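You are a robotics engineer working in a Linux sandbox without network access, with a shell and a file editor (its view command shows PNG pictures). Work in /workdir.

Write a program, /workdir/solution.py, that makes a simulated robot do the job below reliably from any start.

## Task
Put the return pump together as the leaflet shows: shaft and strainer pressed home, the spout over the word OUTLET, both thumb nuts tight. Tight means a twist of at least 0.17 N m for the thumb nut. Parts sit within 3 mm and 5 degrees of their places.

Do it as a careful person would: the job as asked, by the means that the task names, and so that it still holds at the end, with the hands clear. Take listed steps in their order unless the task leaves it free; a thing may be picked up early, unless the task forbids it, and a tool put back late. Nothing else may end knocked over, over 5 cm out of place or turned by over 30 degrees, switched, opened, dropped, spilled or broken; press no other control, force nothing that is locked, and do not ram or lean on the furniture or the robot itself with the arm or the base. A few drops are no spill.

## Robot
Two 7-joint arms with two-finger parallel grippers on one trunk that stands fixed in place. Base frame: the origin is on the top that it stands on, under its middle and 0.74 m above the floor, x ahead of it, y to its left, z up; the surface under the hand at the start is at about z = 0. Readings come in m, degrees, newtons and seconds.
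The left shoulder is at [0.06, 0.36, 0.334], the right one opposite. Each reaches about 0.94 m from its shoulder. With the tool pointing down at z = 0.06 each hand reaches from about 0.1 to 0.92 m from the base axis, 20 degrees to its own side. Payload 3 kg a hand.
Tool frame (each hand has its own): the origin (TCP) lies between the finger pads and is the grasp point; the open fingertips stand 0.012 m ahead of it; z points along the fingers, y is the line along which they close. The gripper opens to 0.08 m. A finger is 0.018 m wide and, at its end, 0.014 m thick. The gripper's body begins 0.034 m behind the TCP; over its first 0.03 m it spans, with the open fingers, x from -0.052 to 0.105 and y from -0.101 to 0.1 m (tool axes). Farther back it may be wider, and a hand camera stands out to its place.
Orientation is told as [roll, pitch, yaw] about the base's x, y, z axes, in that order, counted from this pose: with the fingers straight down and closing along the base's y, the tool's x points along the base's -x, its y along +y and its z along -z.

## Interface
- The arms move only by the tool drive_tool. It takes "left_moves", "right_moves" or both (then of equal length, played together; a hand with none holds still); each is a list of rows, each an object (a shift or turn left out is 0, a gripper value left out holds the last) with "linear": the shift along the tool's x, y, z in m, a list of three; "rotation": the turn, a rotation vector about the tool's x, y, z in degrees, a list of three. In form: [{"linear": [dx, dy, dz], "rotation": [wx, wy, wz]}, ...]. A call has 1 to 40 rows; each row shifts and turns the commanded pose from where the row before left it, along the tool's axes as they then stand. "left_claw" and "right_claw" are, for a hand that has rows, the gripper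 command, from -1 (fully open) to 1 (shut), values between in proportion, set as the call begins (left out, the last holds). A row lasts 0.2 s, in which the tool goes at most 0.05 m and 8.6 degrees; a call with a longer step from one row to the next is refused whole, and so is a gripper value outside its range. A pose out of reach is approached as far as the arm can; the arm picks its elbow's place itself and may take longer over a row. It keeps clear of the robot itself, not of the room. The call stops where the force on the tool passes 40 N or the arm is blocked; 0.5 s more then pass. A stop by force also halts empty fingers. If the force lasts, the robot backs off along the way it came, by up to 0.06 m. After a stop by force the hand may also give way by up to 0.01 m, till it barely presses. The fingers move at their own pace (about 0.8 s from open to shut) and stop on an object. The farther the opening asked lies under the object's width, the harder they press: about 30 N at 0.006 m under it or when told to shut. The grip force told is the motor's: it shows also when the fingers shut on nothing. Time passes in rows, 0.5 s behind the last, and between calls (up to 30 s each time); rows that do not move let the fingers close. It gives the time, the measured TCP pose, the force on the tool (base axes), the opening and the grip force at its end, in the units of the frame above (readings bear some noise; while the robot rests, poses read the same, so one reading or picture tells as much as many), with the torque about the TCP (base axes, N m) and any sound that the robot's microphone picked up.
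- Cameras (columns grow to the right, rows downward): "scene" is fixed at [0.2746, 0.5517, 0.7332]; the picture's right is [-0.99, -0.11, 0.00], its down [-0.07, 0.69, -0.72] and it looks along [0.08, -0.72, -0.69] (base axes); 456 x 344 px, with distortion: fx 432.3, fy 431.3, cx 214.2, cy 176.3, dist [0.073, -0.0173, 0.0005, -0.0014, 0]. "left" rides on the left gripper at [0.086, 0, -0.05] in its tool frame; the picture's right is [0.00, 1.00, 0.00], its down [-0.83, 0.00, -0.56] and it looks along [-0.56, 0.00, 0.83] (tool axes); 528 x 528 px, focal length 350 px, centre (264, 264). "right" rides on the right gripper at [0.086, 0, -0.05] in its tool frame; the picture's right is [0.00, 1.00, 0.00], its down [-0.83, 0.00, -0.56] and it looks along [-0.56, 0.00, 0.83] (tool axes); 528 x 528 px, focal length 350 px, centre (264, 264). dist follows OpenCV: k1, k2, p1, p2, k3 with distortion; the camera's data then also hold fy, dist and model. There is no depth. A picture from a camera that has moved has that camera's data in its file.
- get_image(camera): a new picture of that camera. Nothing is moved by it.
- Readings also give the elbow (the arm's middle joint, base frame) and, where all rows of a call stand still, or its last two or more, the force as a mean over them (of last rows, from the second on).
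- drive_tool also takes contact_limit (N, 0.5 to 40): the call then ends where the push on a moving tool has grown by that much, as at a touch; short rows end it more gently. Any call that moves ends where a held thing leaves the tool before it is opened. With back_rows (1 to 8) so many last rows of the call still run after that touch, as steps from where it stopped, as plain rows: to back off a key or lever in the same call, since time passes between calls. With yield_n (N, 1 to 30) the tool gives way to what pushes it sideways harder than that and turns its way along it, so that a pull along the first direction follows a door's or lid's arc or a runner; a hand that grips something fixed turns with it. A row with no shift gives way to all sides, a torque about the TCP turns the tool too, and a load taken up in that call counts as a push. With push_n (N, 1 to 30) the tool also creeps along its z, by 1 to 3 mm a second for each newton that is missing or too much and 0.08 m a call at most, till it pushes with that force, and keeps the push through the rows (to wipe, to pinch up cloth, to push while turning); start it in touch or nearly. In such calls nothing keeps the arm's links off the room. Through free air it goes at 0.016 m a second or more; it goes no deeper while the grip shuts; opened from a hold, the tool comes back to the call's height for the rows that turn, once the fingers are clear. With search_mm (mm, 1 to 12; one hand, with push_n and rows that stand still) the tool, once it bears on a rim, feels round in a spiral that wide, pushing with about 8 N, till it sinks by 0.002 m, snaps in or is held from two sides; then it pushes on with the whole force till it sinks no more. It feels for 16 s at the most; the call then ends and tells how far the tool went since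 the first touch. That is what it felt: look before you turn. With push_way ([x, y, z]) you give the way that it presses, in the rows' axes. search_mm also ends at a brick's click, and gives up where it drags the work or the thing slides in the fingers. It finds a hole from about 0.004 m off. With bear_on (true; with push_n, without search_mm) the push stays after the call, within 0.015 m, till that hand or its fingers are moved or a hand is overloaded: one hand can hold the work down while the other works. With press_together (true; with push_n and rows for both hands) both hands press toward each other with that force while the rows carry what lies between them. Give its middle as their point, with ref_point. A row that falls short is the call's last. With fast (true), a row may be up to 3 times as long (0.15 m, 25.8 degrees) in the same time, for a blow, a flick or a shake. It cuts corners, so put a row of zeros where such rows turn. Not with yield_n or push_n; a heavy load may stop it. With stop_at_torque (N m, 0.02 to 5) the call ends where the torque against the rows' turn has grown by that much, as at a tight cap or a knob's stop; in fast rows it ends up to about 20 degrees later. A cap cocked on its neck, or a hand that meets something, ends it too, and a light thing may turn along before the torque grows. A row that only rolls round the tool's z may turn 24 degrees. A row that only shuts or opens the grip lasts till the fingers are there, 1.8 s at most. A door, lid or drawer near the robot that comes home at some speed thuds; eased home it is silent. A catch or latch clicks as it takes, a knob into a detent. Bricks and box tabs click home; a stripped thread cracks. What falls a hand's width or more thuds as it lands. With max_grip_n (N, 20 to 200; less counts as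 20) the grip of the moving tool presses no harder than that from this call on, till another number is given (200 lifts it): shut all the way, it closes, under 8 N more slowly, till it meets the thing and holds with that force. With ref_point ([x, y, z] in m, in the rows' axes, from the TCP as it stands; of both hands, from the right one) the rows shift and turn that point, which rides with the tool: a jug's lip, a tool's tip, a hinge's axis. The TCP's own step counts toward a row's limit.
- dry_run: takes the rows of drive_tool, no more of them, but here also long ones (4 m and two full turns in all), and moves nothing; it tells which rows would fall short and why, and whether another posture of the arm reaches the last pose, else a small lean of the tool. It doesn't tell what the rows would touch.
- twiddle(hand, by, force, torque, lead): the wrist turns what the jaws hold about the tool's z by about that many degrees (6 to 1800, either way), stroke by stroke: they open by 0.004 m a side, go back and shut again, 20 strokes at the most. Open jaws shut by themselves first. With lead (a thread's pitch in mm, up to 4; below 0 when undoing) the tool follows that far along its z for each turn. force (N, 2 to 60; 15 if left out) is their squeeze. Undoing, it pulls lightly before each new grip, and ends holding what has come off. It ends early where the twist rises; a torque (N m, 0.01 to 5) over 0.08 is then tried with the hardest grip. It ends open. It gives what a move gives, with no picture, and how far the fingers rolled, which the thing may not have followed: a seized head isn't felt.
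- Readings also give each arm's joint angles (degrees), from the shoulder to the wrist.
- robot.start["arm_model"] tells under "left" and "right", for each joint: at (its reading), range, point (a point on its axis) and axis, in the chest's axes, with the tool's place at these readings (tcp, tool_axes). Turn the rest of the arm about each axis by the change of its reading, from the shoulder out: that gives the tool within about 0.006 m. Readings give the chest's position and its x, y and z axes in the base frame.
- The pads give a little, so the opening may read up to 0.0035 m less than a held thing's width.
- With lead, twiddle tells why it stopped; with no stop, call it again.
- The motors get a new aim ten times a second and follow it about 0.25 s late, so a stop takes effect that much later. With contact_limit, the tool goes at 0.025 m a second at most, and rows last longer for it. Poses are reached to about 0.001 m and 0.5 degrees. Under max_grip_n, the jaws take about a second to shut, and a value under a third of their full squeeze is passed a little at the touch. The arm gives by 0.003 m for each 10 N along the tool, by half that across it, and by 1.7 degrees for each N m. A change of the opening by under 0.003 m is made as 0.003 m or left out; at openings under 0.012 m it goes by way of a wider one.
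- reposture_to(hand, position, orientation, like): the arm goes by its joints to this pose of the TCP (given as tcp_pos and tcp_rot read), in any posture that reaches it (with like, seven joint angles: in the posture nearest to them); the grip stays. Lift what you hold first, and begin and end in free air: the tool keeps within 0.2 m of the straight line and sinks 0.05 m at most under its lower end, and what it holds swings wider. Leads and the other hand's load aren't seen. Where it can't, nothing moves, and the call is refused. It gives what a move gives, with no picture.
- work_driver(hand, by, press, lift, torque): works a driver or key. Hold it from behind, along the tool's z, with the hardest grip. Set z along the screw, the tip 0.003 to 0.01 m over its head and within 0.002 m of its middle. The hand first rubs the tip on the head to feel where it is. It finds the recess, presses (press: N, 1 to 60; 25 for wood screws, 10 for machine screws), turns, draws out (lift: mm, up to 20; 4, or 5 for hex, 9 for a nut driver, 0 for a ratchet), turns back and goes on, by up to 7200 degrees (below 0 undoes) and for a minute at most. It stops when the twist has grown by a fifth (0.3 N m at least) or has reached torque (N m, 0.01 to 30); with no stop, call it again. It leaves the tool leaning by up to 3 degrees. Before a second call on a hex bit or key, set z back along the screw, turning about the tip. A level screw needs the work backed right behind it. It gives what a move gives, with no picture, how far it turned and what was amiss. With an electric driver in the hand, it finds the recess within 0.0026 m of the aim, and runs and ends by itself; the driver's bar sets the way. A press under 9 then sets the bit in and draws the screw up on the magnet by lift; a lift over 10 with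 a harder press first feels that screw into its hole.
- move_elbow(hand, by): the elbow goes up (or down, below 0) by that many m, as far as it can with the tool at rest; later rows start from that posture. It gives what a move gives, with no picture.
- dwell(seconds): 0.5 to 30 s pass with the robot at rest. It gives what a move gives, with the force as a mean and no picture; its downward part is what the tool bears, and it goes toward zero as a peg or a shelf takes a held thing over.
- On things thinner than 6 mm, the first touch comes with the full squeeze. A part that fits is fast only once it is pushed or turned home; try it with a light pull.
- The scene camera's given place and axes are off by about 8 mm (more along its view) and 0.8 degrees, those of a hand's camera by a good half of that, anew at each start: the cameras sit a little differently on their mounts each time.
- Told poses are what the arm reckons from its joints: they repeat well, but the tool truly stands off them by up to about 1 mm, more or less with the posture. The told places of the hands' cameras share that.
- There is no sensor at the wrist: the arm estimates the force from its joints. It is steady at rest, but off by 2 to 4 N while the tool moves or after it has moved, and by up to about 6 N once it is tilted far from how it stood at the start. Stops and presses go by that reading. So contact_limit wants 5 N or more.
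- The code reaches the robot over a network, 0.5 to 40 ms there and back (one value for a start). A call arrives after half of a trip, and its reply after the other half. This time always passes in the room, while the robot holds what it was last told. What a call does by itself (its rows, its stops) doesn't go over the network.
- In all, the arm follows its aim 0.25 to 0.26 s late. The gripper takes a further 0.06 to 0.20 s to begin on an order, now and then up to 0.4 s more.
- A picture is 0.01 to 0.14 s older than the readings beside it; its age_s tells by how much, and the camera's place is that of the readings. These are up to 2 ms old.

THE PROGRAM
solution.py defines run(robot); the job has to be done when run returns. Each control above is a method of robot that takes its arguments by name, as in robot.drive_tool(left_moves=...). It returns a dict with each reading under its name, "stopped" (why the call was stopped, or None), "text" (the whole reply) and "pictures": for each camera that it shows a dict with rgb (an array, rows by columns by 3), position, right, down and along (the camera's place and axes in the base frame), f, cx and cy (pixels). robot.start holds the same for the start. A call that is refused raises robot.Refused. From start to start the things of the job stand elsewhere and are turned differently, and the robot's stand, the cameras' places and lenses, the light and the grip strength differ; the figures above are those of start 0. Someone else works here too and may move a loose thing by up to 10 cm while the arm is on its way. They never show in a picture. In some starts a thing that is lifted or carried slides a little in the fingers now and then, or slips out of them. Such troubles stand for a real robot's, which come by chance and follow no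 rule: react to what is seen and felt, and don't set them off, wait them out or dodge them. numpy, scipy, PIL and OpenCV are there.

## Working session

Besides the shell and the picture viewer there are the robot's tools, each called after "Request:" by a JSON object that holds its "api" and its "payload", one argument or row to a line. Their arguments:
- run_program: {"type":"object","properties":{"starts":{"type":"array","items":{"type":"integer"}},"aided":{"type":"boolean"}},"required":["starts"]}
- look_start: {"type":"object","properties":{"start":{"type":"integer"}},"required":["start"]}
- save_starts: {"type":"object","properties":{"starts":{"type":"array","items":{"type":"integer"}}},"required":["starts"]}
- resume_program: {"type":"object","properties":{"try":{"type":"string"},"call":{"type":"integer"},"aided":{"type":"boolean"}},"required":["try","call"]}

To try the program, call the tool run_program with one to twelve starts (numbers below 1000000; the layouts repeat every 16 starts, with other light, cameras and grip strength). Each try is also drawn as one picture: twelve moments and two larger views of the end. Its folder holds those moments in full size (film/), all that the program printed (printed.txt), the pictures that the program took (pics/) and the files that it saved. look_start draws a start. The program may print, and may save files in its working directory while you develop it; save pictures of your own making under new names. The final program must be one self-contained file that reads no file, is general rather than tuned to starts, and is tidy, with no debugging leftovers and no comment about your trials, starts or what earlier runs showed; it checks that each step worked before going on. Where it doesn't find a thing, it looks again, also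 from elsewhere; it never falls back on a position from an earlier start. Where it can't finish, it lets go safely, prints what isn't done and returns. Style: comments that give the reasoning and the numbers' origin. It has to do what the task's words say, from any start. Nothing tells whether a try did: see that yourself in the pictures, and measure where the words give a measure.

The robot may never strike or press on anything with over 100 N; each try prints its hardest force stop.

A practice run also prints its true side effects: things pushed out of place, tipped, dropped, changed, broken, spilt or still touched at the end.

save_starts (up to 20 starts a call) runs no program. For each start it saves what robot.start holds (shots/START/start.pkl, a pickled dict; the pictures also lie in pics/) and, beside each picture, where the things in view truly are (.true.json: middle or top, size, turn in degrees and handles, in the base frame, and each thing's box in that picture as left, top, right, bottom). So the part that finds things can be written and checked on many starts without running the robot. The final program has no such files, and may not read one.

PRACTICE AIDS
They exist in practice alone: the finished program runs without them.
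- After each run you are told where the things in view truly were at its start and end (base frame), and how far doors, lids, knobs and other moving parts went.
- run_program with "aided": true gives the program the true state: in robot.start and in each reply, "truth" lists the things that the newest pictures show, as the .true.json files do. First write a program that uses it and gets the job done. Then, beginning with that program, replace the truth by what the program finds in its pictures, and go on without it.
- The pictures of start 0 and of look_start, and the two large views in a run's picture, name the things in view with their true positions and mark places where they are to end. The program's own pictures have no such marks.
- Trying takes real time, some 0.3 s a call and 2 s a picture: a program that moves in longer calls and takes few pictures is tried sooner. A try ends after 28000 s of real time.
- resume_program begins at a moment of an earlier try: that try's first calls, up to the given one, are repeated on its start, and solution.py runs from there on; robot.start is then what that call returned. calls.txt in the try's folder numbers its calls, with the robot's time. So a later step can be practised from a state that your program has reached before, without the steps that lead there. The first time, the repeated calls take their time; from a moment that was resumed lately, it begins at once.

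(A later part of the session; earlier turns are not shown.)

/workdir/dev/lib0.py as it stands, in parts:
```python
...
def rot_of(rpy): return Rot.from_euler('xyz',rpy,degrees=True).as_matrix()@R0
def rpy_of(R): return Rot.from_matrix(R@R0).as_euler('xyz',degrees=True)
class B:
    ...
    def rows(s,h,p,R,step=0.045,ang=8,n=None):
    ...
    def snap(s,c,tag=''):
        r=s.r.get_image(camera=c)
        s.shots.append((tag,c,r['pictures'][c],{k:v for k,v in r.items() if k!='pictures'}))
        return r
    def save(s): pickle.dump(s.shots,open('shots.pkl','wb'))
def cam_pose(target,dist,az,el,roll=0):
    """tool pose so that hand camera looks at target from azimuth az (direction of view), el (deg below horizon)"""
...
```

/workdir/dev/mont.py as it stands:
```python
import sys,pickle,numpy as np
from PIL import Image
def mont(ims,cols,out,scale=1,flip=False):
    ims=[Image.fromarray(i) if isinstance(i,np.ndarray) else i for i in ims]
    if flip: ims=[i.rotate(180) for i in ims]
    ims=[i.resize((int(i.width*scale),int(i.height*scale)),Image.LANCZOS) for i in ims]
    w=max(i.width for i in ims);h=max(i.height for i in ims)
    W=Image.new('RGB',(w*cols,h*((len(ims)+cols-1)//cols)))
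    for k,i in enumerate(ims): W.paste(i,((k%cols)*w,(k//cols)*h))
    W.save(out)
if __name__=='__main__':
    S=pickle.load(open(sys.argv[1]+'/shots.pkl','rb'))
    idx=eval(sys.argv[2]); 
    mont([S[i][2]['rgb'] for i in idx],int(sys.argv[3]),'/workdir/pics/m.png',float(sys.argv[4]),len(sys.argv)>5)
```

```bash
cd /workdir; cat > dev/vz.py <<'E'
import numpy as np,cv2,pickle,sys
from scipy.spatial.transform import Rotation as Rot
from mont import mont
class Cam:
    def __init__(s,p,x):
        R=np.c_[p['right'],p['down'],p['along']];u,_,v=np.linalg.svd(R);R=u@v
        s.t=np.array(p['position'])+R@x[:3]; s.R=R@Rot.from_rotvec(x[3:6]).as_matrix(); s.f=p['f']; s.c=np.array([p['cx'],p['cy']])-0.5; s.rgb=p['rgb']
    def proj(s,X):
        q=(np.asarray(X)-s.t)@s.R; return q[...,:2]/q[...,2:]*s.f+s.c
def plane(c,o,ex,ey,xr,yr,ppm=6,gamma=0.55,grid=10):
    xs=np.arange(xr[0],xr[1],1/ppm);ys=np.arange(yr[1],yr[0],-1/ppm)
    X=np.array(o)+xs[None,:,None]*np.array(ex)/1000+ys[:,None,None]*np.array(ey)/1000
    uv=c.proj(X).astype(np.float32)
    im=cv2.remap(c.rgb,uv[...,0],uv[...,1],cv2.INTER_CUBIC)
    im=(255*(im/255.)**gamma).astype(np.uint8).copy()
    for x in range(int(np.ceil(xr[0]/grid))*grid,xr[1],grid):
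        px=int(round((x-xr[0])*ppm)); cv2.putText(im,str(x),(px+2,12),0,0.4,(255,255,0))
        for y in range(int(np.ceil(yr[0]/grid))*grid,yr[1],grid):
            py=int(round((yr[1]-y)*ppm)); cv2.drawMarker(im,(px,py),(0,255,0),cv2.MARKER_CROSS,7); cv2.putText(im,str(y),(2,py-2),0,0.4,(255,255,0))
    return im
E
python3 - <<'E'
import sys; sys.path.insert(0,'dev')
from vz import *
S=pickle.load(open('runs/003_start0/shots.pkl','rb')); x=np.load('dev/x0_left.npy')
C=[Cam(s[2],x) for s in S[:14]]
def tri(obs):
    A=np.zeros((3,3));b=np.zeros(3)
    for i,(u,v) in obs:
        c=C[i];u=527-((u%580+0.5)/1.1-0.5);v=527-((v%580+0.5)/1.1-0.5)
        d=c.R@np.array([(u-c.c[0])/c.f,(v-c.c[1])/c.f,1]);d/=np.linalg.norm(d);M=np.eye(3)-np.outer(d,d);A+=M;b+=M@c.t
    return np.linalg.solve(A,b).round(4)
print('studL',tri([(1,(761,267)),(2,(1350,243)),(3,(259,941)),(5,(845,886))]))
print('studR',tri([(1,(1003,268)),(2,(1576,243)),(3,(265,754)),(5,(852,795))]))
print('O',tri([(1,(880,352)),(2,(1463,341)),(3,(345,860)),(5,(917,861))]))
print('collar',tri([(1,(881,269)),(2,(1463,264)),(3,(264,856)),(5,(850,853))]))
print('plate',tri([(0,(201,346)),(2,(1290,453)),(3,(397,1102)),(5,(984,1109))]),tri([(0,(383,345)),(2,(1628,451))]),tri([(0,(201,218)),(3,(136,1104)),(5,(710,1109))]))
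o=[0.279,-0.119,0]
ims=[plane(C[1],[0.279,-0.119,0.092],[0,-1,0],[1,0,0],(-65,65),(-45,45)),plane(C[2],o,[0,-1,0],[0,0,1],(-65,65),(50,140)),
 plane(C[9],[0.296,0.044,0],[1,0,0],[0,0,1],(-65,65),(-10,80)),plane(C[5],o,[1,0,0],[0,0,1],(-65,65),(50,140))]
mont(ims,2,'pics/m.png')
E
```

```text
studL [ 0.2899 -0.074   0.1023]
studR [ 0.29   -0.1659  0.1015]
O [ 0.2551 -0.1195  0.0839]
collar [ 0.29   -0.1198  0.0882]
plate [ 0.229  -0.0324  0.0088] [ 0.2293 -0.2062  0.0109] [ 0.3514 -0.0331  0.0089]
```

View /workdir/pics/m.png

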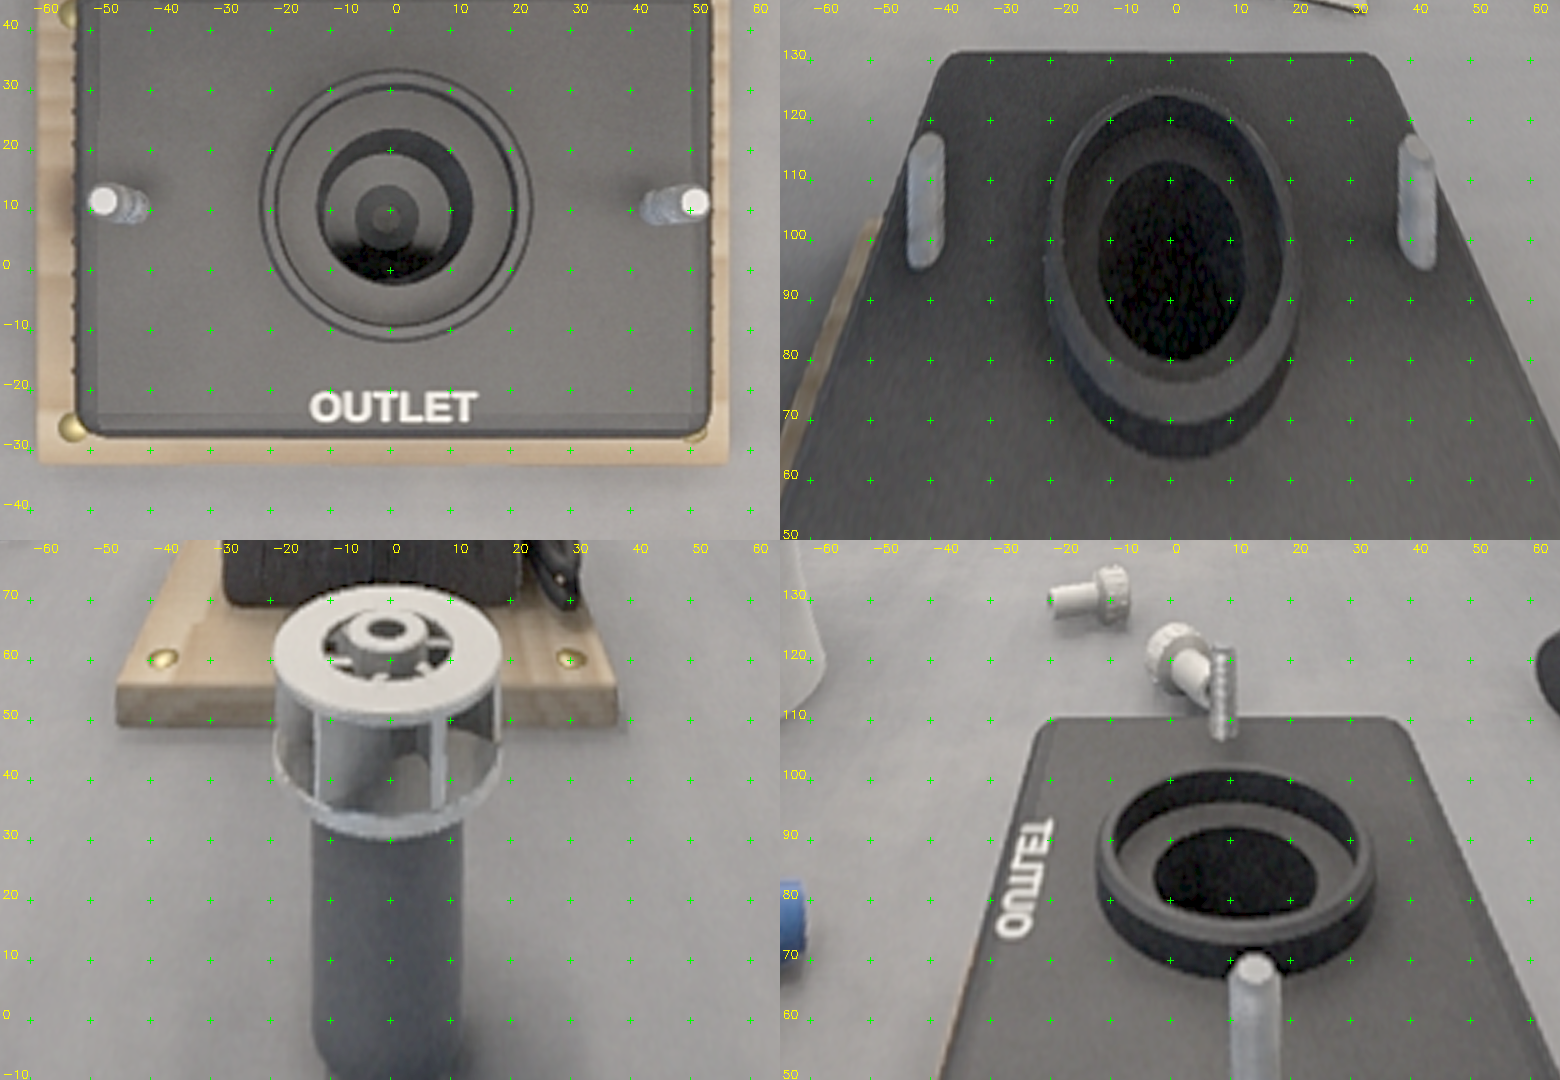

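```bash
cd /workdir; ls runs/003_start0/film; python3 - <<'E'
import sys,glob; sys.path.insert(0,'dev')
from mont import *
f=sorted(glob.glob('runs/003_start0/film/*.png'))
ims=[Image.open(f[i]).convert('RGB') for i in (1,4,7,10)]; print(ims[0].size)
mont(ims,2,'pics/m.png',1.0)
E
```

```text
00_0s.png
01_6s.png
02_13s.png
03_13s.png
04_19s.png
05_25s.png
06_33s.png
07_38s.png
08_44s.png
09_44s.png
10_49s.png
11_54s.png
(640, 400)
```

View /workdir/pics/m.png

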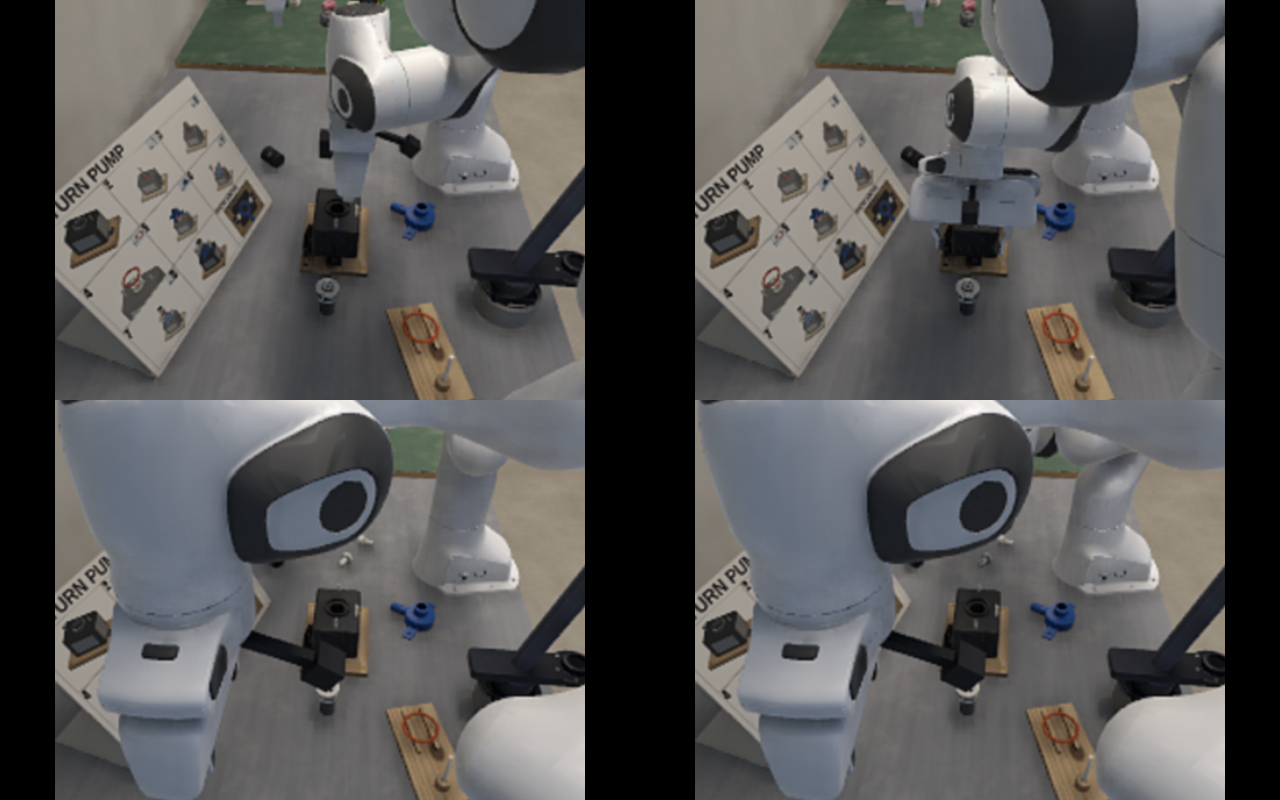

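```bash
cd /workdir; mkdir -p src; cat > src/a_geom.py <<'E'
import itertools

import cv2
import numpy as np
from scipy.optimize import least_squares
from scipy.spatial.transform import Rotation

HANDS = ("left", "right")
EX, EY, EZ = np.eye(3)
MM = 0.001


class Trouble(Exception):
    """A step did not work; the text says what was seen or felt."""


# ------------------------------------------------------------------ geometry
# Poses are 4 x 4 matrices in the base frame, lengths in m, angles in degrees.

POINTING_DOWN = np.diag([-1.0, 1.0, -1.0])  # the tool's axes at [0, 0, 0]


def unit(v):
    return v / np.maximum(np.linalg.norm(v, axis=-1, keepdims=True), 1e-12)


def length(v):
    return np.linalg.norm(v, axis=-1)


def turn(axis, degrees):
    """Rotation matrices about one axis, for one angle or an array of them."""
    angle = np.radians(np.asarray(degrees, float))[..., None, None]
    cross = np.cross(np.eye(3), axis)
    return np.eye(3) + np.sin(angle) * cross + (1 - np.cos(angle)) * (cross @ cross)


def pose(position=(0, 0, 0), axes=np.eye(3)):
    matrix = np.eye(4)
    matrix[:3, :3], matrix[:3, 3] = axes, position
    return matrix


def shifted(matrix, by):
    return pose(matrix[:3, 3] + by, matrix[:3, :3])


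def apply(matrix, points):
    return np.asarray(points) @ matrix[:3, :3].T + matrix[:3, 3]


def inverse(matrix):
    return pose(-matrix[:3, :3].T @ matrix[:3, 3], matrix[:3, :3].T)


def rotvec(axes):
    return Rotation.from_matrix(axes).as_rotvec(degrees=True)


def from_rotvec(vector):
    return Rotation.from_rotvec(vector, degrees=True).as_matrix()


def angle_between(a, b):
    return np.degrees(np.arctan2(length(np.cross(a, b)), np.dot(a, b)))


def heading(v):
    return np.degrees(np.arctan2(v[1], v[0]))


def wrapped(degrees):
    return (degrees + 180) % 360 - 180


def between(a, b, share):
    """The pose that lies this share of the way from a to b."""
    axes = a[:3, :3] @ from_rotvec(share * rotvec(a[:3, :3].T @ b[:3, :3]))
    return pose(a[:3, 3] + share * (b[:3, 3] - a[:3, 3]), axes)


class Convex:
    """An obstacle bounded by planes. Near its edges the distance comes out too small, which is safe."""

    def __init__(self, frame, normals, offsets):
        self.normals = np.asarray(normals, float) @ frame[:3, :3].T
        self.offsets = np.asarray(offsets, float) + self.normals @ frame[:3, 3]

    @classmethod
    def around(cls, frame, points, more_normals=()):
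        """The hull of some points, bounded in 26 directions."""
        normals = [n for n in itertools.product((-1, 0, 1), repeat=3) if any(n)]
        normals = unit(np.array(normals + list(more_normals), float))
        return cls(frame, normals, (np.asarray(points) @ normals.T).max(0))

    @classmethod
    def box(cls, frame, low, high):
        return cls.around(frame, list(itertools.product(*zip(low, high))))

    def distance(self, points):
        return (points @ self.normals.T - self.offsets).max(-1)


E
cat > src/b_arm.py <<'E'
# ------------------------------------------------------------------ the arms
# Link lengths, read from the joint points in robot.start["arm_model"].
UPPER_ARM, FOREARM, ELBOW_OFFSET, WRIST_OFFSET, WRIST_TO_TCP = 0.316, 0.384, 0.0825, 0.088, 0.207

# Balls that cover an arm: (link, centre in that link's frame, radius), sized from pictures of it.
# Link 0 is the foot, with its origin at the shoulder; link 7 is the tool.
BALLS = [(0, (0, 0, -0.30), 0.085), (0, (-0.07, 0, -0.31), 0.095), (0, (0, 0, -0.23), 0.07),
         (0, (0, 0, -0.16), 0.065), (0, (0, 0, -0.09), 0.07),
         (1, (0, -0.055, 0), 0.07), (1, (0, 0.055, 0), 0.07),
         (2, (0, 0, 0.09), 0.068), (2, (0, 0, 0.16), 0.062), (2, (0, 0, 0.23), 0.062),
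         (3, (0, -0.05, 0), 0.062), (3, (0, 0.05, 0), 0.062),
         (5, (0, 0, -0.30), 0.062), (5, (0, 0, -0.23), 0.06), (5, (0, 0.02, -0.16), 0.055),
         (5, (0, 0.065, -0.11), 0.04), (5, (0, 0.075, -0.06), 0.042), (5, (0, 0.07, 0), 0.055),
         (6, (0, 0, 0), 0.055), (6, (-0.088, 0, -0.03), 0.055), (6, (-0.088, 0, 0.02), 0.052),
         (7, (0, 0, -0.135), 0.05), (7, (-0.04, 0.04, -0.125), 0.035), (7, (-0.04, -0.04, -0.125), 0.035),
         (7, (0, -0.07, -0.068), 0.04), (7, (0, -0.025, -0.068), 0.042),
         (7, (0, 0.025, -0.068), 0.042), (7, (0, 0.07, -0.068), 0.04),
         (7, (0.052, 0, -0.075), 0.018), (7, (0.092, 0, -0.056), 0.026),
         (7, (0, -0.035, -0.012), 0.026), (7, (0, 0.035, -0.012), 0.026)]
BALL_LINK = np.array([ball[0] for ball in BALLS])
BALL_CENTRE = np.array([ball[1] for ball in BALLS], float)
BALL_RADIUS = np.array([ball[2] for ball in BALLS])
BALL_IS_HAND = (BALL_LINK == 7) & (BALL_CENTRE[:, 2] > -0.1)


def box_skin(low, high, spacing):
    """Points on the faces of a box."""
    ticks = [np.linspace(a, b, int(np.ceil((b - a) / spacing)) + 1) for a, b in zip(low, high)]
    points = np.array(list(itertools.product(*ticks)))
    return points[(np.isclose(points, low) | np.isclose(points, high)).any(1)]


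# The gripper's body, the lump on its back and its camera, in the tool's frame.
HAND_SKIN = np.vstack([box_skin((-0.022, -0.102, -0.1), (0.022, 0.102, -0.034), 0.018),
                       box_skin((-0.052, -0.035, -0.1), (0.035, 0.035, -0.04), 0.018),
                       box_skin((0.066, -0.02, -0.08), (0.112, 0.02, -0.032), 0.018)])


def finger_skin(opening):
    """Points on both fingers: 18 mm wide, 14 mm thick at the tips and 26 mm at the roots."""
    finger = np.vstack([box_skin((-0.009, 0, -0.012), (0.009, 0.014, 0.012), 0.012),
                        box_skin((-0.011, 0.002, -0.034), (0.011, 0.026, -0.022), 0.012)])
    finger = finger + EY * opening / 2
    return np.vstack([finger, finger * (1, -1, 1)])


class Arm:
    """Forward and inverse kinematics of one arm, in the joint angles that the robot tells."""

    def __init__(self, hand, start):
        model = start["arm_model"][hand]
        self.shoulder = np.array(model["point"][0]) + start["chest position"]
        self.low, self.high = np.array(model["range"]).T
        mirror = np.sign(model["axis"][0][2])  # the left arm counts its roll joints the other way
        self.sign = np.array([mirror, 1, mirror, 1, mirror, 1, mirror])

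    def frames(self, joints):
        """Axes and origins of links 0 to 7, for rows of joint angles."""
        q = np.atleast_2d(joints) * self.sign
        axes = [np.broadcast_to(np.eye(3), (len(q), 3, 3))]
        for k in range(7):
            axes.append(axes[-1] @ turn(EY if k % 2 else EZ, q[:, k]))
        shoulder = np.broadcast_to(self.shoulder, (len(q), 3))
        elbow = shoulder + axes[3] @ (ELBOW_OFFSET, 0, UPPER_ARM)
        wrist = elbow + axes[4] @ (-ELBOW_OFFSET, 0, FOREARM)
        tcp = wrist + axes[6] @ (-WRIST_OFFSET, 0, WRIST_TO_TCP)
        return np.stack(axes, 1), np.stack([shoulder] * 3 + [elbow] * 2 + [wrist] * 2 + [tcp], 1)

    def tool(self, joints):
        axes, origins = self.frames(joints)
        return pose(origins[0, 7], axes[0, 7])

    def balls(self, joints):
        axes, origins = self.frames(joints)
        return origins[:, BALL_LINK] + np.einsum("nbij,bj->nbi", axes[:, BALL_LINK], BALL_CENTRE)

    def slack(self, joints):
        """How far each posture is from its nearest joint stop."""
        return np.minimum(joints - self.low, self.high - joints).min(-1)

    def postures(self, tool, step=4.0):
        """Postures that reach a pose: with the last joint fixed, the others follow in closed form."""
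        q7 = np.arange(self.low[6], self.high[6], step) * self.sign[6]
        axes6 = tool[:3, :3] @ turn(EZ, -q7)
        to_shoulder = self.shoulder - (tool[:3, 3] - axes6 @ (-WRIST_OFFSET, 0, WRIST_TO_TCP))
        upper, fore = np.hypot(UPPER_ARM, ELBOW_OFFSET), np.hypot(FOREARM, ELBOW_OFFSET)
        straight = np.arctan2(ELBOW_OFFSET, UPPER_ARM) + np.arctan2(ELBOW_OFFSET, FOREARM)
        found = []
        with np.errstate(invalid="ignore"):
            # The distance from wrist to shoulder sets the elbow's bend.
            cosine = (length(to_shoulder) ** 2 - upper ** 2 - fore ** 2) / (2 * upper * fore)
            q4 = np.degrees(straight + np.arccos(cosine))
            v4 = -turn(EY, -q4) @ (ELBOW_OFFSET, 0, UPPER_ARM) - (-ELBOW_OFFSET, 0, FOREARM)
            v6 = np.einsum("nji,nj->ni", axes6, to_shoulder)
            # That same line, seen from links 4 and 6, sets the two joints between them.
            spread = np.arccos(v4[:, 2] / np.hypot(v6[:, 0], v6[:, 2]))
            for wrist_side in (1, -1):
                q6 = np.degrees(np.arctan2(-v6[:, 0], v6[:, 2]) + wrist_side * spread)
                v5 = np.einsum("nij,nj->ni", turn(EY, q6), v6)
                q5 = np.degrees(np.arctan2(0, v4[:, 0]) - np.arctan2(v5[:, 1], v5[:, 0]))
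                axes3 = axes6 @ turn(EY, -q6) @ turn(EZ, -q5) @ turn(EY, -q4)
                for side in (1, -1):
                    q1 = np.degrees(np.arctan2(side * axes3[:, 1, 2], side * axes3[:, 0, 2]))
                    q2 = side * np.degrees(np.arccos(np.clip(axes3[:, 2, 2], -1, 1)))
                    q3 = np.degrees(np.arctan2(side * axes3[:, 2, 1], -side * axes3[:, 2, 0]))
                    found.append(np.c_[q1, q2, q3, q4, q5, q6, q7])
        joints = np.vstack(found) * self.sign
        joints = joints[np.isfinite(joints).all(1)]
        joints = self.low + (joints - self.low) % 360
        return joints[self.slack(joints) > 0]

    def jacobian(self, joints):
        axes, origins = self.frames(joints)
        about = np.stack([axes[:, k + 1, :, 1 if k % 2 else 2] for k in range(7)], 1) * self.sign[:, None]
        through = origins[:, [0, 0, 0, 4, 5, 5, 7]]
        return np.concatenate([np.cross(about, origins[:, 7:] - through), about], 2).transpose(0, 2, 1)

    def nearby(self, joints, tool):
        """The postures next to the given ones that reach a pose; NaN where there is none."""
        joints = np.atleast_2d(joints).astype(float)
        for _ in range(6):
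            axes, origins = self.frames(joints)
            twist = np.radians(rotvec(tool[:3, :3] @ axes[:, 7].transpose(0, 2, 1)))
            miss = np.c_[tool[:3, 3] - origins[:, 7], twist]
            jacobian = self.jacobian(joints)
            square = jacobian @ jacobian.transpose(0, 2, 1) + 1e-5 * np.eye(6)
            step = jacobian.transpose(0, 2, 1) @ np.linalg.solve(square, miss[..., None])
            joints = joints + np.clip(np.degrees(step[..., 0]), -20, 20)
        joints[length(miss) > 0.002] = np.nan
        return joints


E
cat src/a_geom.py src/b_arm.py > dev/k.py; python3 - <<'E'
import sys,pickle; sys.path.insert(0,'dev')
from k import *
S=pickle.load(open('runs/003_start0/shots.pkl','rb')); st=pickle.load(open('shots/0/start.pkl','rb'))
A={h:Arm(h,st) for h in HANDS}
print(S[0][3].keys())
for s in range(4):
  st=pickle.load(open(f'shots/{s}/start.pkl','rb'))
  for h in HANDS:
    a=Arm(h,st); q=np.array(st[h+'_joint angles']); T=a.tool(q); print((T[:3,3]-st[h+'_tcp_pos']).round(4), rotvec(T[:3,:3]@POINTING_DOWN).round(2))
    P=a.postures(T,1); print(len(P), P[np.argmin(length(P-q))].round(1), q, max(abs(a.tool(p)-T).max() for p in P), a.nearby(q,shifted(T,[0.03,0,0])).round(1))
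E
```

```text
dict_keys(['stopped', 'text', 'taken', 'truth'])
[-0.0001 -0.0004  0.0002] [-0.04  0.01 -0.01]
111 [40.9 20.8  2.  87.1 -0.7 72.1 43. ] [40.5 20.8  2.5 87.1 -0.9 72.1 43.1] 9.603862843876598e-16 [[39.4 25.5  1.9 80.  -0.8 74.5 41.3]]
[ 0.0001  0.     -0.0001] [ 0.02 -0.    0.05]
203 [-21.7 -22.7   1.2 149.2   0.6  53.5 -21. ] [-21.7 -22.7   1.2 149.2   0.6  53.5 -21. ] 1.4275690005116637e-15 [[-21.2 -17.5   2.1 144.4   0.8  53.  -19.8]]
[-0.     -0.0002  0.0002] [-0.02 -0.02  0.02]
173 [ 28.4   6.5   2.4 114.6  -0.3  58.9  31. ] [ 26.3   6.5   4.6 114.6  -0.6  58.9  31.2] 1.779229975157337e-15 [[ 25.6  10.9   3.9 108.7  -0.8  60.4  29.9]]
[0.0002 0.0006 0.0004] [-0.04 -0.09  0.14]
209 [-18.1 -26.5   1.9 147.2   1.   59.2 -17. ] [-17.1 -26.5   1.  147.2   0.5  59.2 -16.6] 1.0863705768304754e-15 [[-16.7 -21.1   1.7 142.5   0.7  58.4 -15.6]]
[ 0.0003  0.0007 -0.0001] [-0.    0.02  0.09]
210 [  3.2 -12.8   5.4 125.4   1.3  67.4   8. ] [  5.4 -12.8   3.3 125.4   0.8  67.4   8.4] 9.313296661650483e-16 [[  5.1  -7.6   3.1 119.9   0.5  67.7   8.2]]
[ 0.0003 -0.0003  0.0005] [-0.   -0.02 -0.05]
180 [ 15.5   4.7  10.9 118.1  -1.1  57.3  27. ] [ 21.2   4.6   5.1 118.1  -0.5  57.3  26.6] 3.3320785366997008e-15 [[ 20.6   9.1   4.5 112.2  -0.8  58.7  25.5]]
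[-0.0001  0.0002  0.0003] [-0.   -0.03 -0.15]
183 [-111.5    0.9   49.2  122.3   -0.8   57.1  -62. ] [-7.270e+01  6.000e-01  1.030e+01  1.223e+02 -1.000e-01  5.710e+01
 -6.250e+01] 2.1419118648863256e-14 [[-71.2   3.   11.7 119.3  -0.7  57.7 -59.3]]
[-0.0004 -0.0002 -0.0004] [-0.01  0.07 -0.04]
205 [  9.7 -13.8   6.4 135.7   1.8  58.1  15. ] [  9.7 -13.8   6.4 135.7   1.8  58.1  15. ] 1.0859368959614812e-15 [[  9.1  -8.8   6.1 130.5   1.1  58.3  14.6]]
```

```bash
cd /workdir; cat dev/k.py dev/lib0.py > solution.py; cat >> solution.py <<'E'
def run(robot):
    b=B(robot); A={h:Arm(h,robot.start) for h in HANDS}
    def rep(h,p,R,near=None):
        q0=np.array(b.last[h+'_joint angles']); P=A[h].postures(pose(p,R),2); P=P[A[h].slack(P)>8]
        q=P[np.argmin(length(P-(q0 if near is None else near)))]
        t=time.time(); t0=b.last['time']
        try:
            b.last=robot.reposture_to(hand=h,position=list(p),orientation=list(rpy_of(R)),like=list(q))
        except robot.Refused as e:
            print('refused',e); return
        print('rep',h,q.round(1),b.last[h+'_joint angles'],((b.pose(h)[0]-p)*1000).round(1),'dt',round(b.last['time']-t0,1),'real',round(time.time()-t,1),'max',abs(q-q0).max().round())
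    rep('right',np.array([0.3,-0.25,0.36]),rot_of([0,0,0]))
    print(b.last['text'][-500:])
    p,R=cam_pose([0.28,-0.25,0.45],0.36,-90,8); rep('left',p+[0,0,0],R); b.snap('left','side')
    rep('right',np.array([0.3,-0.25,0.36]),rot_of([0,0,90])); b.snap('left','back')
    rep('right',np.array([0.3,-0.25,0.36]),rot_of([0,0,-90])); b.snap('left','front')
    rep('right',np.array([0.25,-0.7,0.36]),rot_of([0,0,-60]))
    p,R=cam_pose([0.0,-0.2,0.25],0.55,-130,25); rep('left',p,R); b.snap('left','base')
    p,R=cam_pose([0.0,0.0,0.1],0.45,-90,40); 
    p,R=cam_pose([0.0,0.0,0.2],0.45,-160,40); rep('left',p,R); b.snap('left','pole')
    rep('left',np.array([0.25,0.7,0.36]),rot_of([0,0,60]))
    p,R=cam_pose([0.0,0.2,0.25],0.55,130,25); rep('right',p,R); b.snap('right','base')
    r=robot.dry_run(right_moves=b.rows('right',[0.1,0.0,0.1],rot_of([0,0,90]))); print(r)
    r=robot.dry_run(right_moves=b.rows('right',[0.2,0.25,0.1],rot_of([0,0,90]))); print(r)
    r=robot.dry_run(right_moves=b.rows('right',[0.3,0.1,0.2],rot_of([0,0,90]))); print(r)
    b.save()
E
```

```text
(no output)
```

Request:
{"api": "run_program", "payload": {
  "starts": [0],
  "aided": true
}}

```text
start 0: the program ran to its end; ended at 23 s after 18 calls; force stops 0; side effects: none; picture: runs/004_start0/film.png
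truly, at the start (base frame, m): impeller middle [0.296, 0.044, 0.033], turned -42.0 degrees; orange seal ring middle [0.145, 0.077, 0.021], turned -74.0 degrees; blue pump cover middle [0.142, -0.193, 0.021], turned 61.0 degrees; ceramic shaft middle [0.119, 0.166, 0.051], turned -74.0 degrees; thumb nut middle [0.285, -0.353, 0.013], turned 62.0 degrees; thumb nut middle [0.237, -0.427, 0.013], turned 158.0 degrees; intake strainer middle [0.447, -0.345, 0.018], turned 138.0 degrees; leaflet middle [0.577, -0.037, 0.133], turned -106.0 degrees
truly, at the end (base frame, m): impeller middle [0.296, 0.044, 0.033], turned -42.0 degrees; orange seal ring middle [0.145, 0.077, 0.021], turned -74.0 degrees; blue pump cover middle [0.142, -0.193, 0.021], turned 61.0 degrees; ceramic shaft middle [0.119, 0.166, 0.051], turned -74.0 degrees; thumb nut middle [0.285, -0.353, 0.013], turned 62.0 degrees; thumb nut middle [0.237, -0.427, 0.013], turned 158.0 degrees; intake strainer middle [0.447, -0.345, 0.018], turned 138.0 degrees
st pose from here; it does with the tool turned by [0.0, 15.0, 0.0] degrees about the base axes)", 'right hand would fall short': "row 12 (row 12: the arm would meet the robot's body; short by 0.004 m and 0.0 degrees; no clear posture reaches the last pose from here; it does with the tool turned by [0.0, 15.0, 0.0] degrees about the base axes)", 'truth': [{'name': 'impeller', 'centre': [0.296, 0.044, 0.033], 'size': [0.038, 0.036, 0.066], 'yaw': -42.0, 'tilt': 0, 'foot_top_z': [0.0, 0.066]}, {'name': 'orange seal ring', 'centre': [0.145, 0.077, 0.021], 'size': [0.057, 0.057, 0.004], 'yaw': -74.0, 'tilt': 0, 'foot_top_z': [0.019, 0.023]}, {'name': 'blue pump cover', 'centre': [0.142, -0.193, 0.021], 'size': [0.114, 0.09, 0.042], 'yaw': 61.0, 'tilt':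 0, 'foot_top_z': [0.0, 0.042]}, {'name': 'ceramic shaft', 'centre': [0.119, 0.166, 0.051], 'size': [0.006, 0.006, 0.082], 'yaw': -74.0, 'tilt': 0, 'foot_top_z': [0.01, 0.092]}, {'name': 'thumb nut', 'centre': [0.285, -0.353, 0.013], 'size': [0.025, 0.025, 0.036], 'yaw': 62.0, 'tilt': 90, 'foot_top_z': [0.0, 0.025]}, {'name': 'thumb nut', 'centre': [0.237, -0.427, 0.013], 'size': [0.025, 0.025, 0.036], 'yaw': 158.0, 'tilt': 90, 'foot_top_z': [0.0, 0.025]}, {'name': 'intake strainer', 'centre': [0.447, -0.345, 0.018], 'size': [0.036, 0.036, 0.044], 'yaw': 138.0, 'tilt': 90, 'foot_top_z': [0.0, 0.036]}], 'pictures': {}}
{'stopped': None, 'text': 'every row is in reach', 'every row is in reach': '', 'truth': [{'name': 'impeller', 'centre': [0.296, 0.044, 0.033], 'size': [0.038, 0.036, 0.066], 'yaw': -42.0, 'tilt': 0, 'foot_top_z': [0.0, 0.066]}, {'name': 'orange seal ring', 'centre': [0.145, 0.077, 0.021], 'size': [0.057, 0.057, 0.004], 'yaw': -74.0, 'tilt': 0, 'foot_top_z': [0.019, 0.023]}, {'name': 'blue pump cover', 'centre': [0.142, -0.193, 0.021], 'size': [0.114, 0.09, 0.042], 'yaw': 61.0, 'tilt': 0, 'foot_top_z': [0.0, 0.042]}, {'name': 'ceramic shaft', 'centre': [0.119, 0.166, 0.051], 'size': [0.006, 0.006, 0.082], 'yaw': -74.0, 'tilt': 0, 'foot_top_z': [0.01, 0.092]}, {'name': 'thumb nut', 'centre': [0.285, -0.353, 0.013], 'size': [0.025, 0.025, 0.036], 'yaw': 62.0, 'tilt': 90, 'foot_top_z': [0.0, 0.025]}, {'name': 'thumb nut', 'centre': [0.237, -0.427, 0.013], 'size': [0.025, 0.025, 0.036], 'yaw': 158.0, 'tilt': 90, 'foot_top_z': [0.0, 0.025]}, {'name': 'intake strainer', 'centre': [0.447, -0.345, 0.018], 'size': [0.036, 0.036, 0.044], 'yaw': 138.0, 'tilt': 90, 'foot_top_z': [0.0, 0.036]}], 'pictures': {}}
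```

```bash
cd /workdir; grep -E "^rep|^refus|^\{" runs/004_start0/printed.txt | cut -c1-420; python3 dev/mont.py runs/004_start0 "[0,1,2,3,4,5]" 3 1.1 f
```

```text
rep right [ 1.000e-01 -5.960e+01  1.960e+01  1.593e+02  1.710e+01  7.930e+01
rep left [ 80.7 -52.3 -23.6 147.5   6.7  40.  -35. ] [79.6, -52.0, -22.6, 147.8, 8.2, 39.5, -36.0] [-0.5 -0.3 -0.1] dt 2.7 real 1.8 max 78.0
rep right [ 25.2 -56.2  -0.4 160.   -0.4  76.2 -65. ] [25.1, -56.0, -0.4, 159.8, -0.2, 76.3, -65.4] [0.2 0.6 0.2] dt 2.4 real 1.5 max 72.0
rep right [-26.5 -72.3  36.9 157.1  34.9  91.   77. ] [-24.3, -71.2, 36.0, 157.4, 33.6, 89.6, 78.8] [-0.3  0.2 -0.3] dt 4.1 real 2.5 max 142.0
rep right [-47.  -30.  -12.3 143.5  -6.7  66.1   5. ] [-45.6, -30.0, -13.6, 143.4, -7.3, 66.2, 5.6] [ 0.  -0.4 -0.1] dt 2.6 real 1.5 max 74.0
rep left [ 85.7 -57.7 -33.4 141.2   0.3  78.6 -67. ] [86.6, -58.2, -34.0, 141.1, -0.3, 78.7, -66.6] [0.2 0.4 0.4] dt 1.6 real 1.1 max 39.0
rep left [ 97.7 -50.5 -33.2 135.7  -9.3  88.4 -85. ] [97.0, -49.9, -32.7, 135.6, -8.8, 88.4, -85.6] [-0.4 -0.5 -0.1] dt 1.2 real 0.7 max 18.0
rep left [ -2.2 -46.8 -48.6 141.3 -34.2  76.5  29. ] [-2.0, -46.9, -48.8, 141.3, -34.3, 76.6, 28.9] [-0.7  0.3 -0.5] dt 3.5 real 1.8 max 115.0
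rep right [ 35.9 -44.3  -1.7 139.2  29.4  88.4 -97. ] [35.5, -44.2, -1.4, 139.1, 29.5, 88.7, -97.1] [-0.4 -0.6 -0.2] dt 3.1 real 2.0 max 103.0
{'stopped': None, 'text': "right hand would fall short: row 10 (row 10: the arm would meet the robot's body; short by 0.016 m and 2.0 degrees; no clear posture reaches the last pose from here; it does with the tool turned by [-11.0, 11.0, 0.0] degrees about the base axes)", 'right hand would fall short': "row 10 (row 10: the arm would meet the robot's body; short by 0.016 m and 2.0 degrees; no clear posture reaches t
{'stopped': None, 'text': "right hand would fall short: row 12 (row 12: the arm would meet the robot's body; short by 0.004 m and 0.0 degrees; no clear posture reaches the last pose from here; it does with the tool turned by [0.0, 15.0, 0.0] degrees about the base axes)", 'right hand would fall short': "row 12 (row 12: the arm would meet the robot's body; short by 0.004 m and 0.0 degrees; no clear posture reaches the
{'stopped': None, 'text': 'every row is in reach', 'every row is in reach': '', 'truth': [{'name': 'impeller', 'centre': [0.296, 0.044, 0.033], 'size': [0.038, 0.036, 0.066], 'yaw': -42.0, 'tilt': 0, 'foot_top_z': [0.0, 0.066]}, {'name': 'orange seal ring', 'centre': [0.145, 0.077, 0.021], 'size': [0.057, 0.057, 0.004], 'yaw': -74.0, 'tilt': 0, 'foot_top_z': [0.019, 0.023]}, {'name': 'blue pump cover', 'centre': [0.1
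```

View /workdir/pics/m.png

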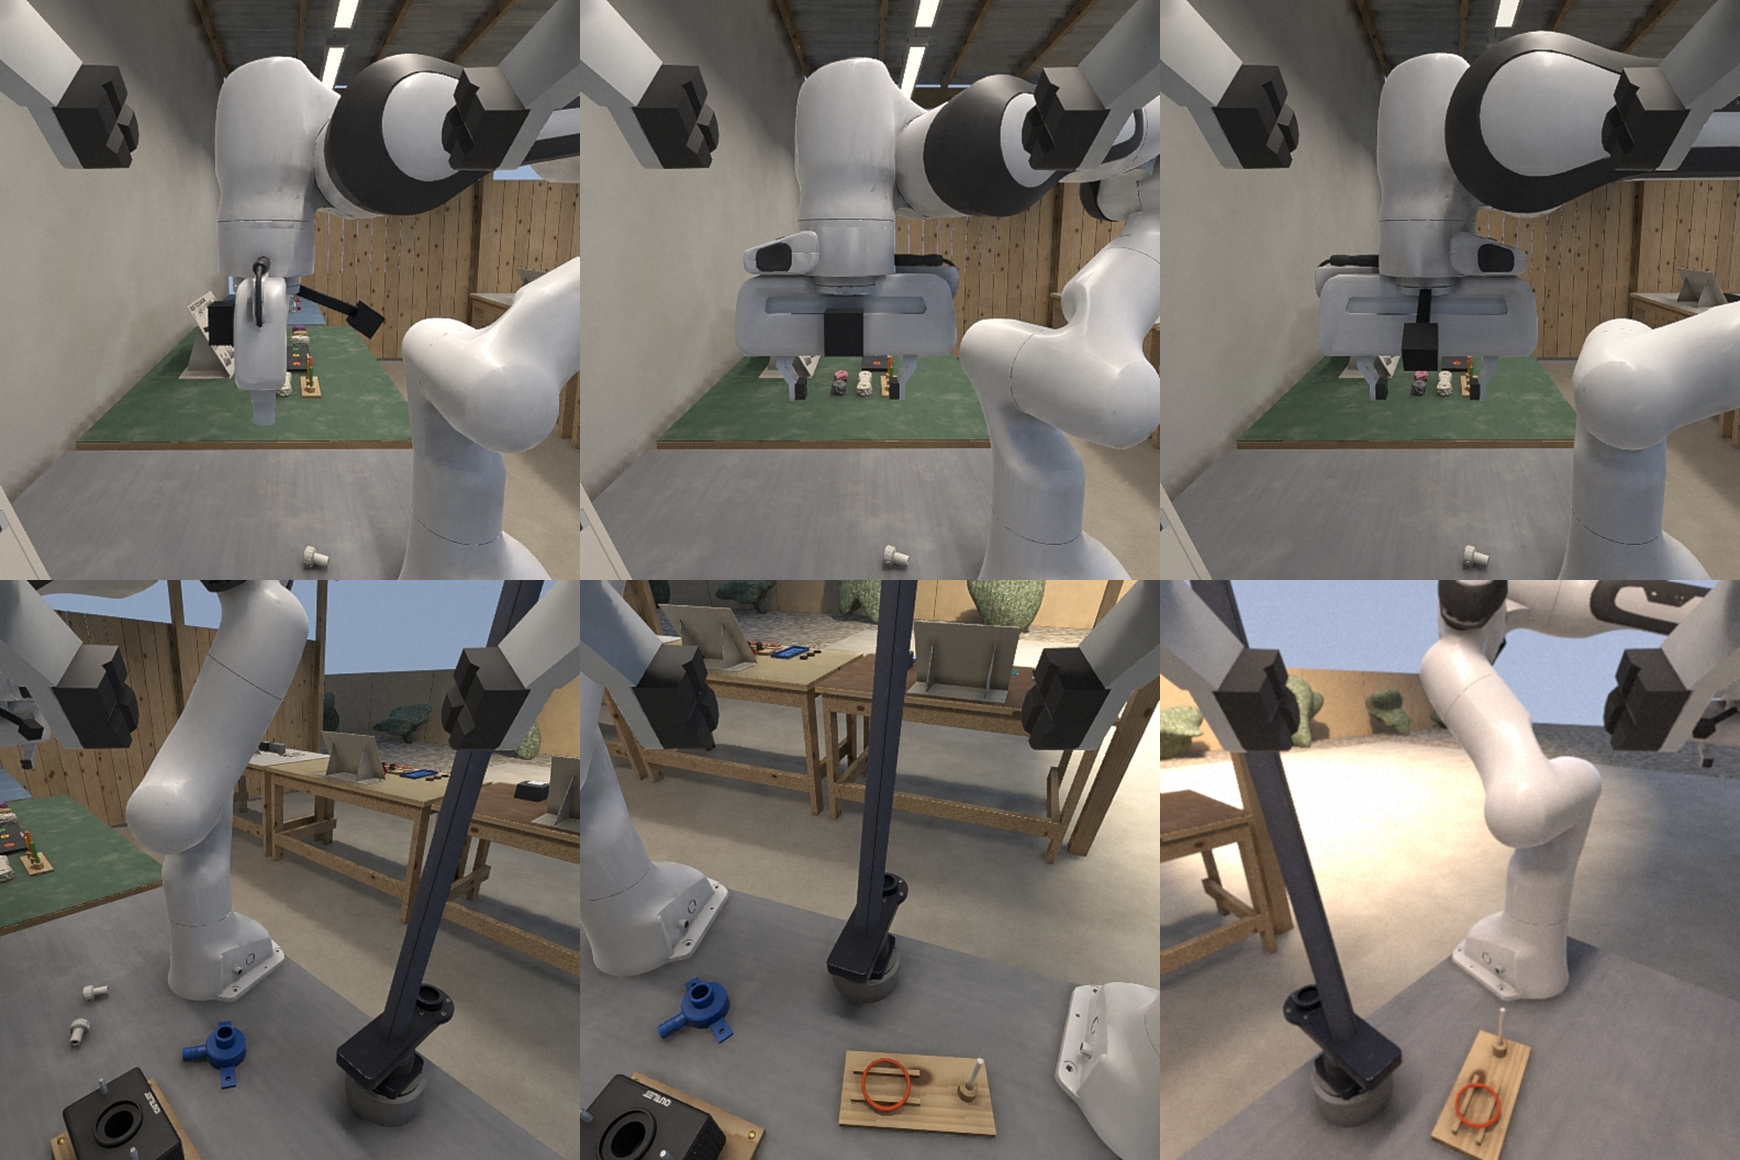

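```bash
cd /workdir; python3 - <<'E'
import sys,pickle; sys.path.insert(0,'dev')
from k import *
from vz import *
S=pickle.load(open('runs/004_start0/shots.pkl','rb')); st=pickle.load(open('shots/0/start.pkl','rb'))
A={h:Arm(h,st) for h in HANDS}
xl=np.load('dev/x0_left.npy')
C=[Cam(s[2],xl if s[1]=='left' else 0*xl) for s in S]
def tri(obs):
    A=np.zeros((3,3));b=np.zeros(3)
    for i,(u,v) in obs:
        c=C[i];u=527-((u%580+0.5)/1.1-0.5);v=527-((v%580+0.5)/1.1-0.5)
        d=c.R@np.array([(u-c.c[0])/c.f,(v-c.c[1])/c.f,1]);d/=np.linalg.norm(d);M=np.eye(3)-np.outer(d,d);A+=M;b+=M@c.t
    return np.linalg.solve(A,b).round(4)
print('bracket',tri([(3,(337,1051)),(4,(828,962))]),tri([(3,(368,1085)),(4,(868,975))]),tri([(3,(430,995)),(4,(893,883)),(5,(1304,995))]),tri([(3,(402,1030)),(4,(868,925)),(5,(1346,1035))]))
ql=np.array([-2.0, -46.9, -48.8, 141.3, -34.3, 76.6, 28.9])
Q=[('right',A['right'].nearby(np.array([0,-59.6,19.6,159.3,17.1,79.3,7.]),pose([0.3,-0.25,0.36],POINTING_DOWN))[0]),('right',[25.1, -56.0, -0.4, 159.8, -0.2, 76.3, -65.4]),('right',[-24.3, -71.2, 36.0, 157.4, 33.6, 89.6, 78.8]),('right',[-45.6, -30.0, -13.6, 143.4, -7.3, 66.2, 5.6]),('left',ql),('left',ql)]
ims=[]
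for i in (0,1,3,5):
    c=C[i];h,q=Q[i];im=cv2.resize(c.rgb,None,fx=1.4,fy=1.4); B=A[h].balls(np.array(q))[0]
    for b,r in zip(B,BALL_RADIUS):
        d=unit(b-c.t);e1=unit(np.cross(d,EZ));e2=np.cross(d,e1);t=np.linspace(0,6.28,40)[:,None]
        if (b-c.t)@c.R[:,2]>0.1: cv2.polylines(im,[(c.proj(b+r*(np.cos(t)*e1+np.sin(t)*e2))*1.4).astype(np.int32)],True,(255,0,0))
    if i<2:
        for p in c.proj(apply(A[h].tool(np.array(q)),np.vstack([HAND_SKIN,finger_skin(0.08)]))): cv2.circle(im,tuple((p*1.4).astype(int)),1,(0,255,0),-1)
    else:
        for z in np.arange(0,0.6,0.05): cv2.circle(im,tuple((c.proj([0,0,z])*1.4).astype(int)),2,(0,255,0),-1)
    ims.append(im)
mont(ims,2,'pics/m.png',1,True)
E
```

```text
bracket [ 0.0729 -0.0225  0.1078] [0.0839 0.0316 0.1193] [-0.0964  0.0008  0.1018] [-0.0122  0.001   0.0934]
```

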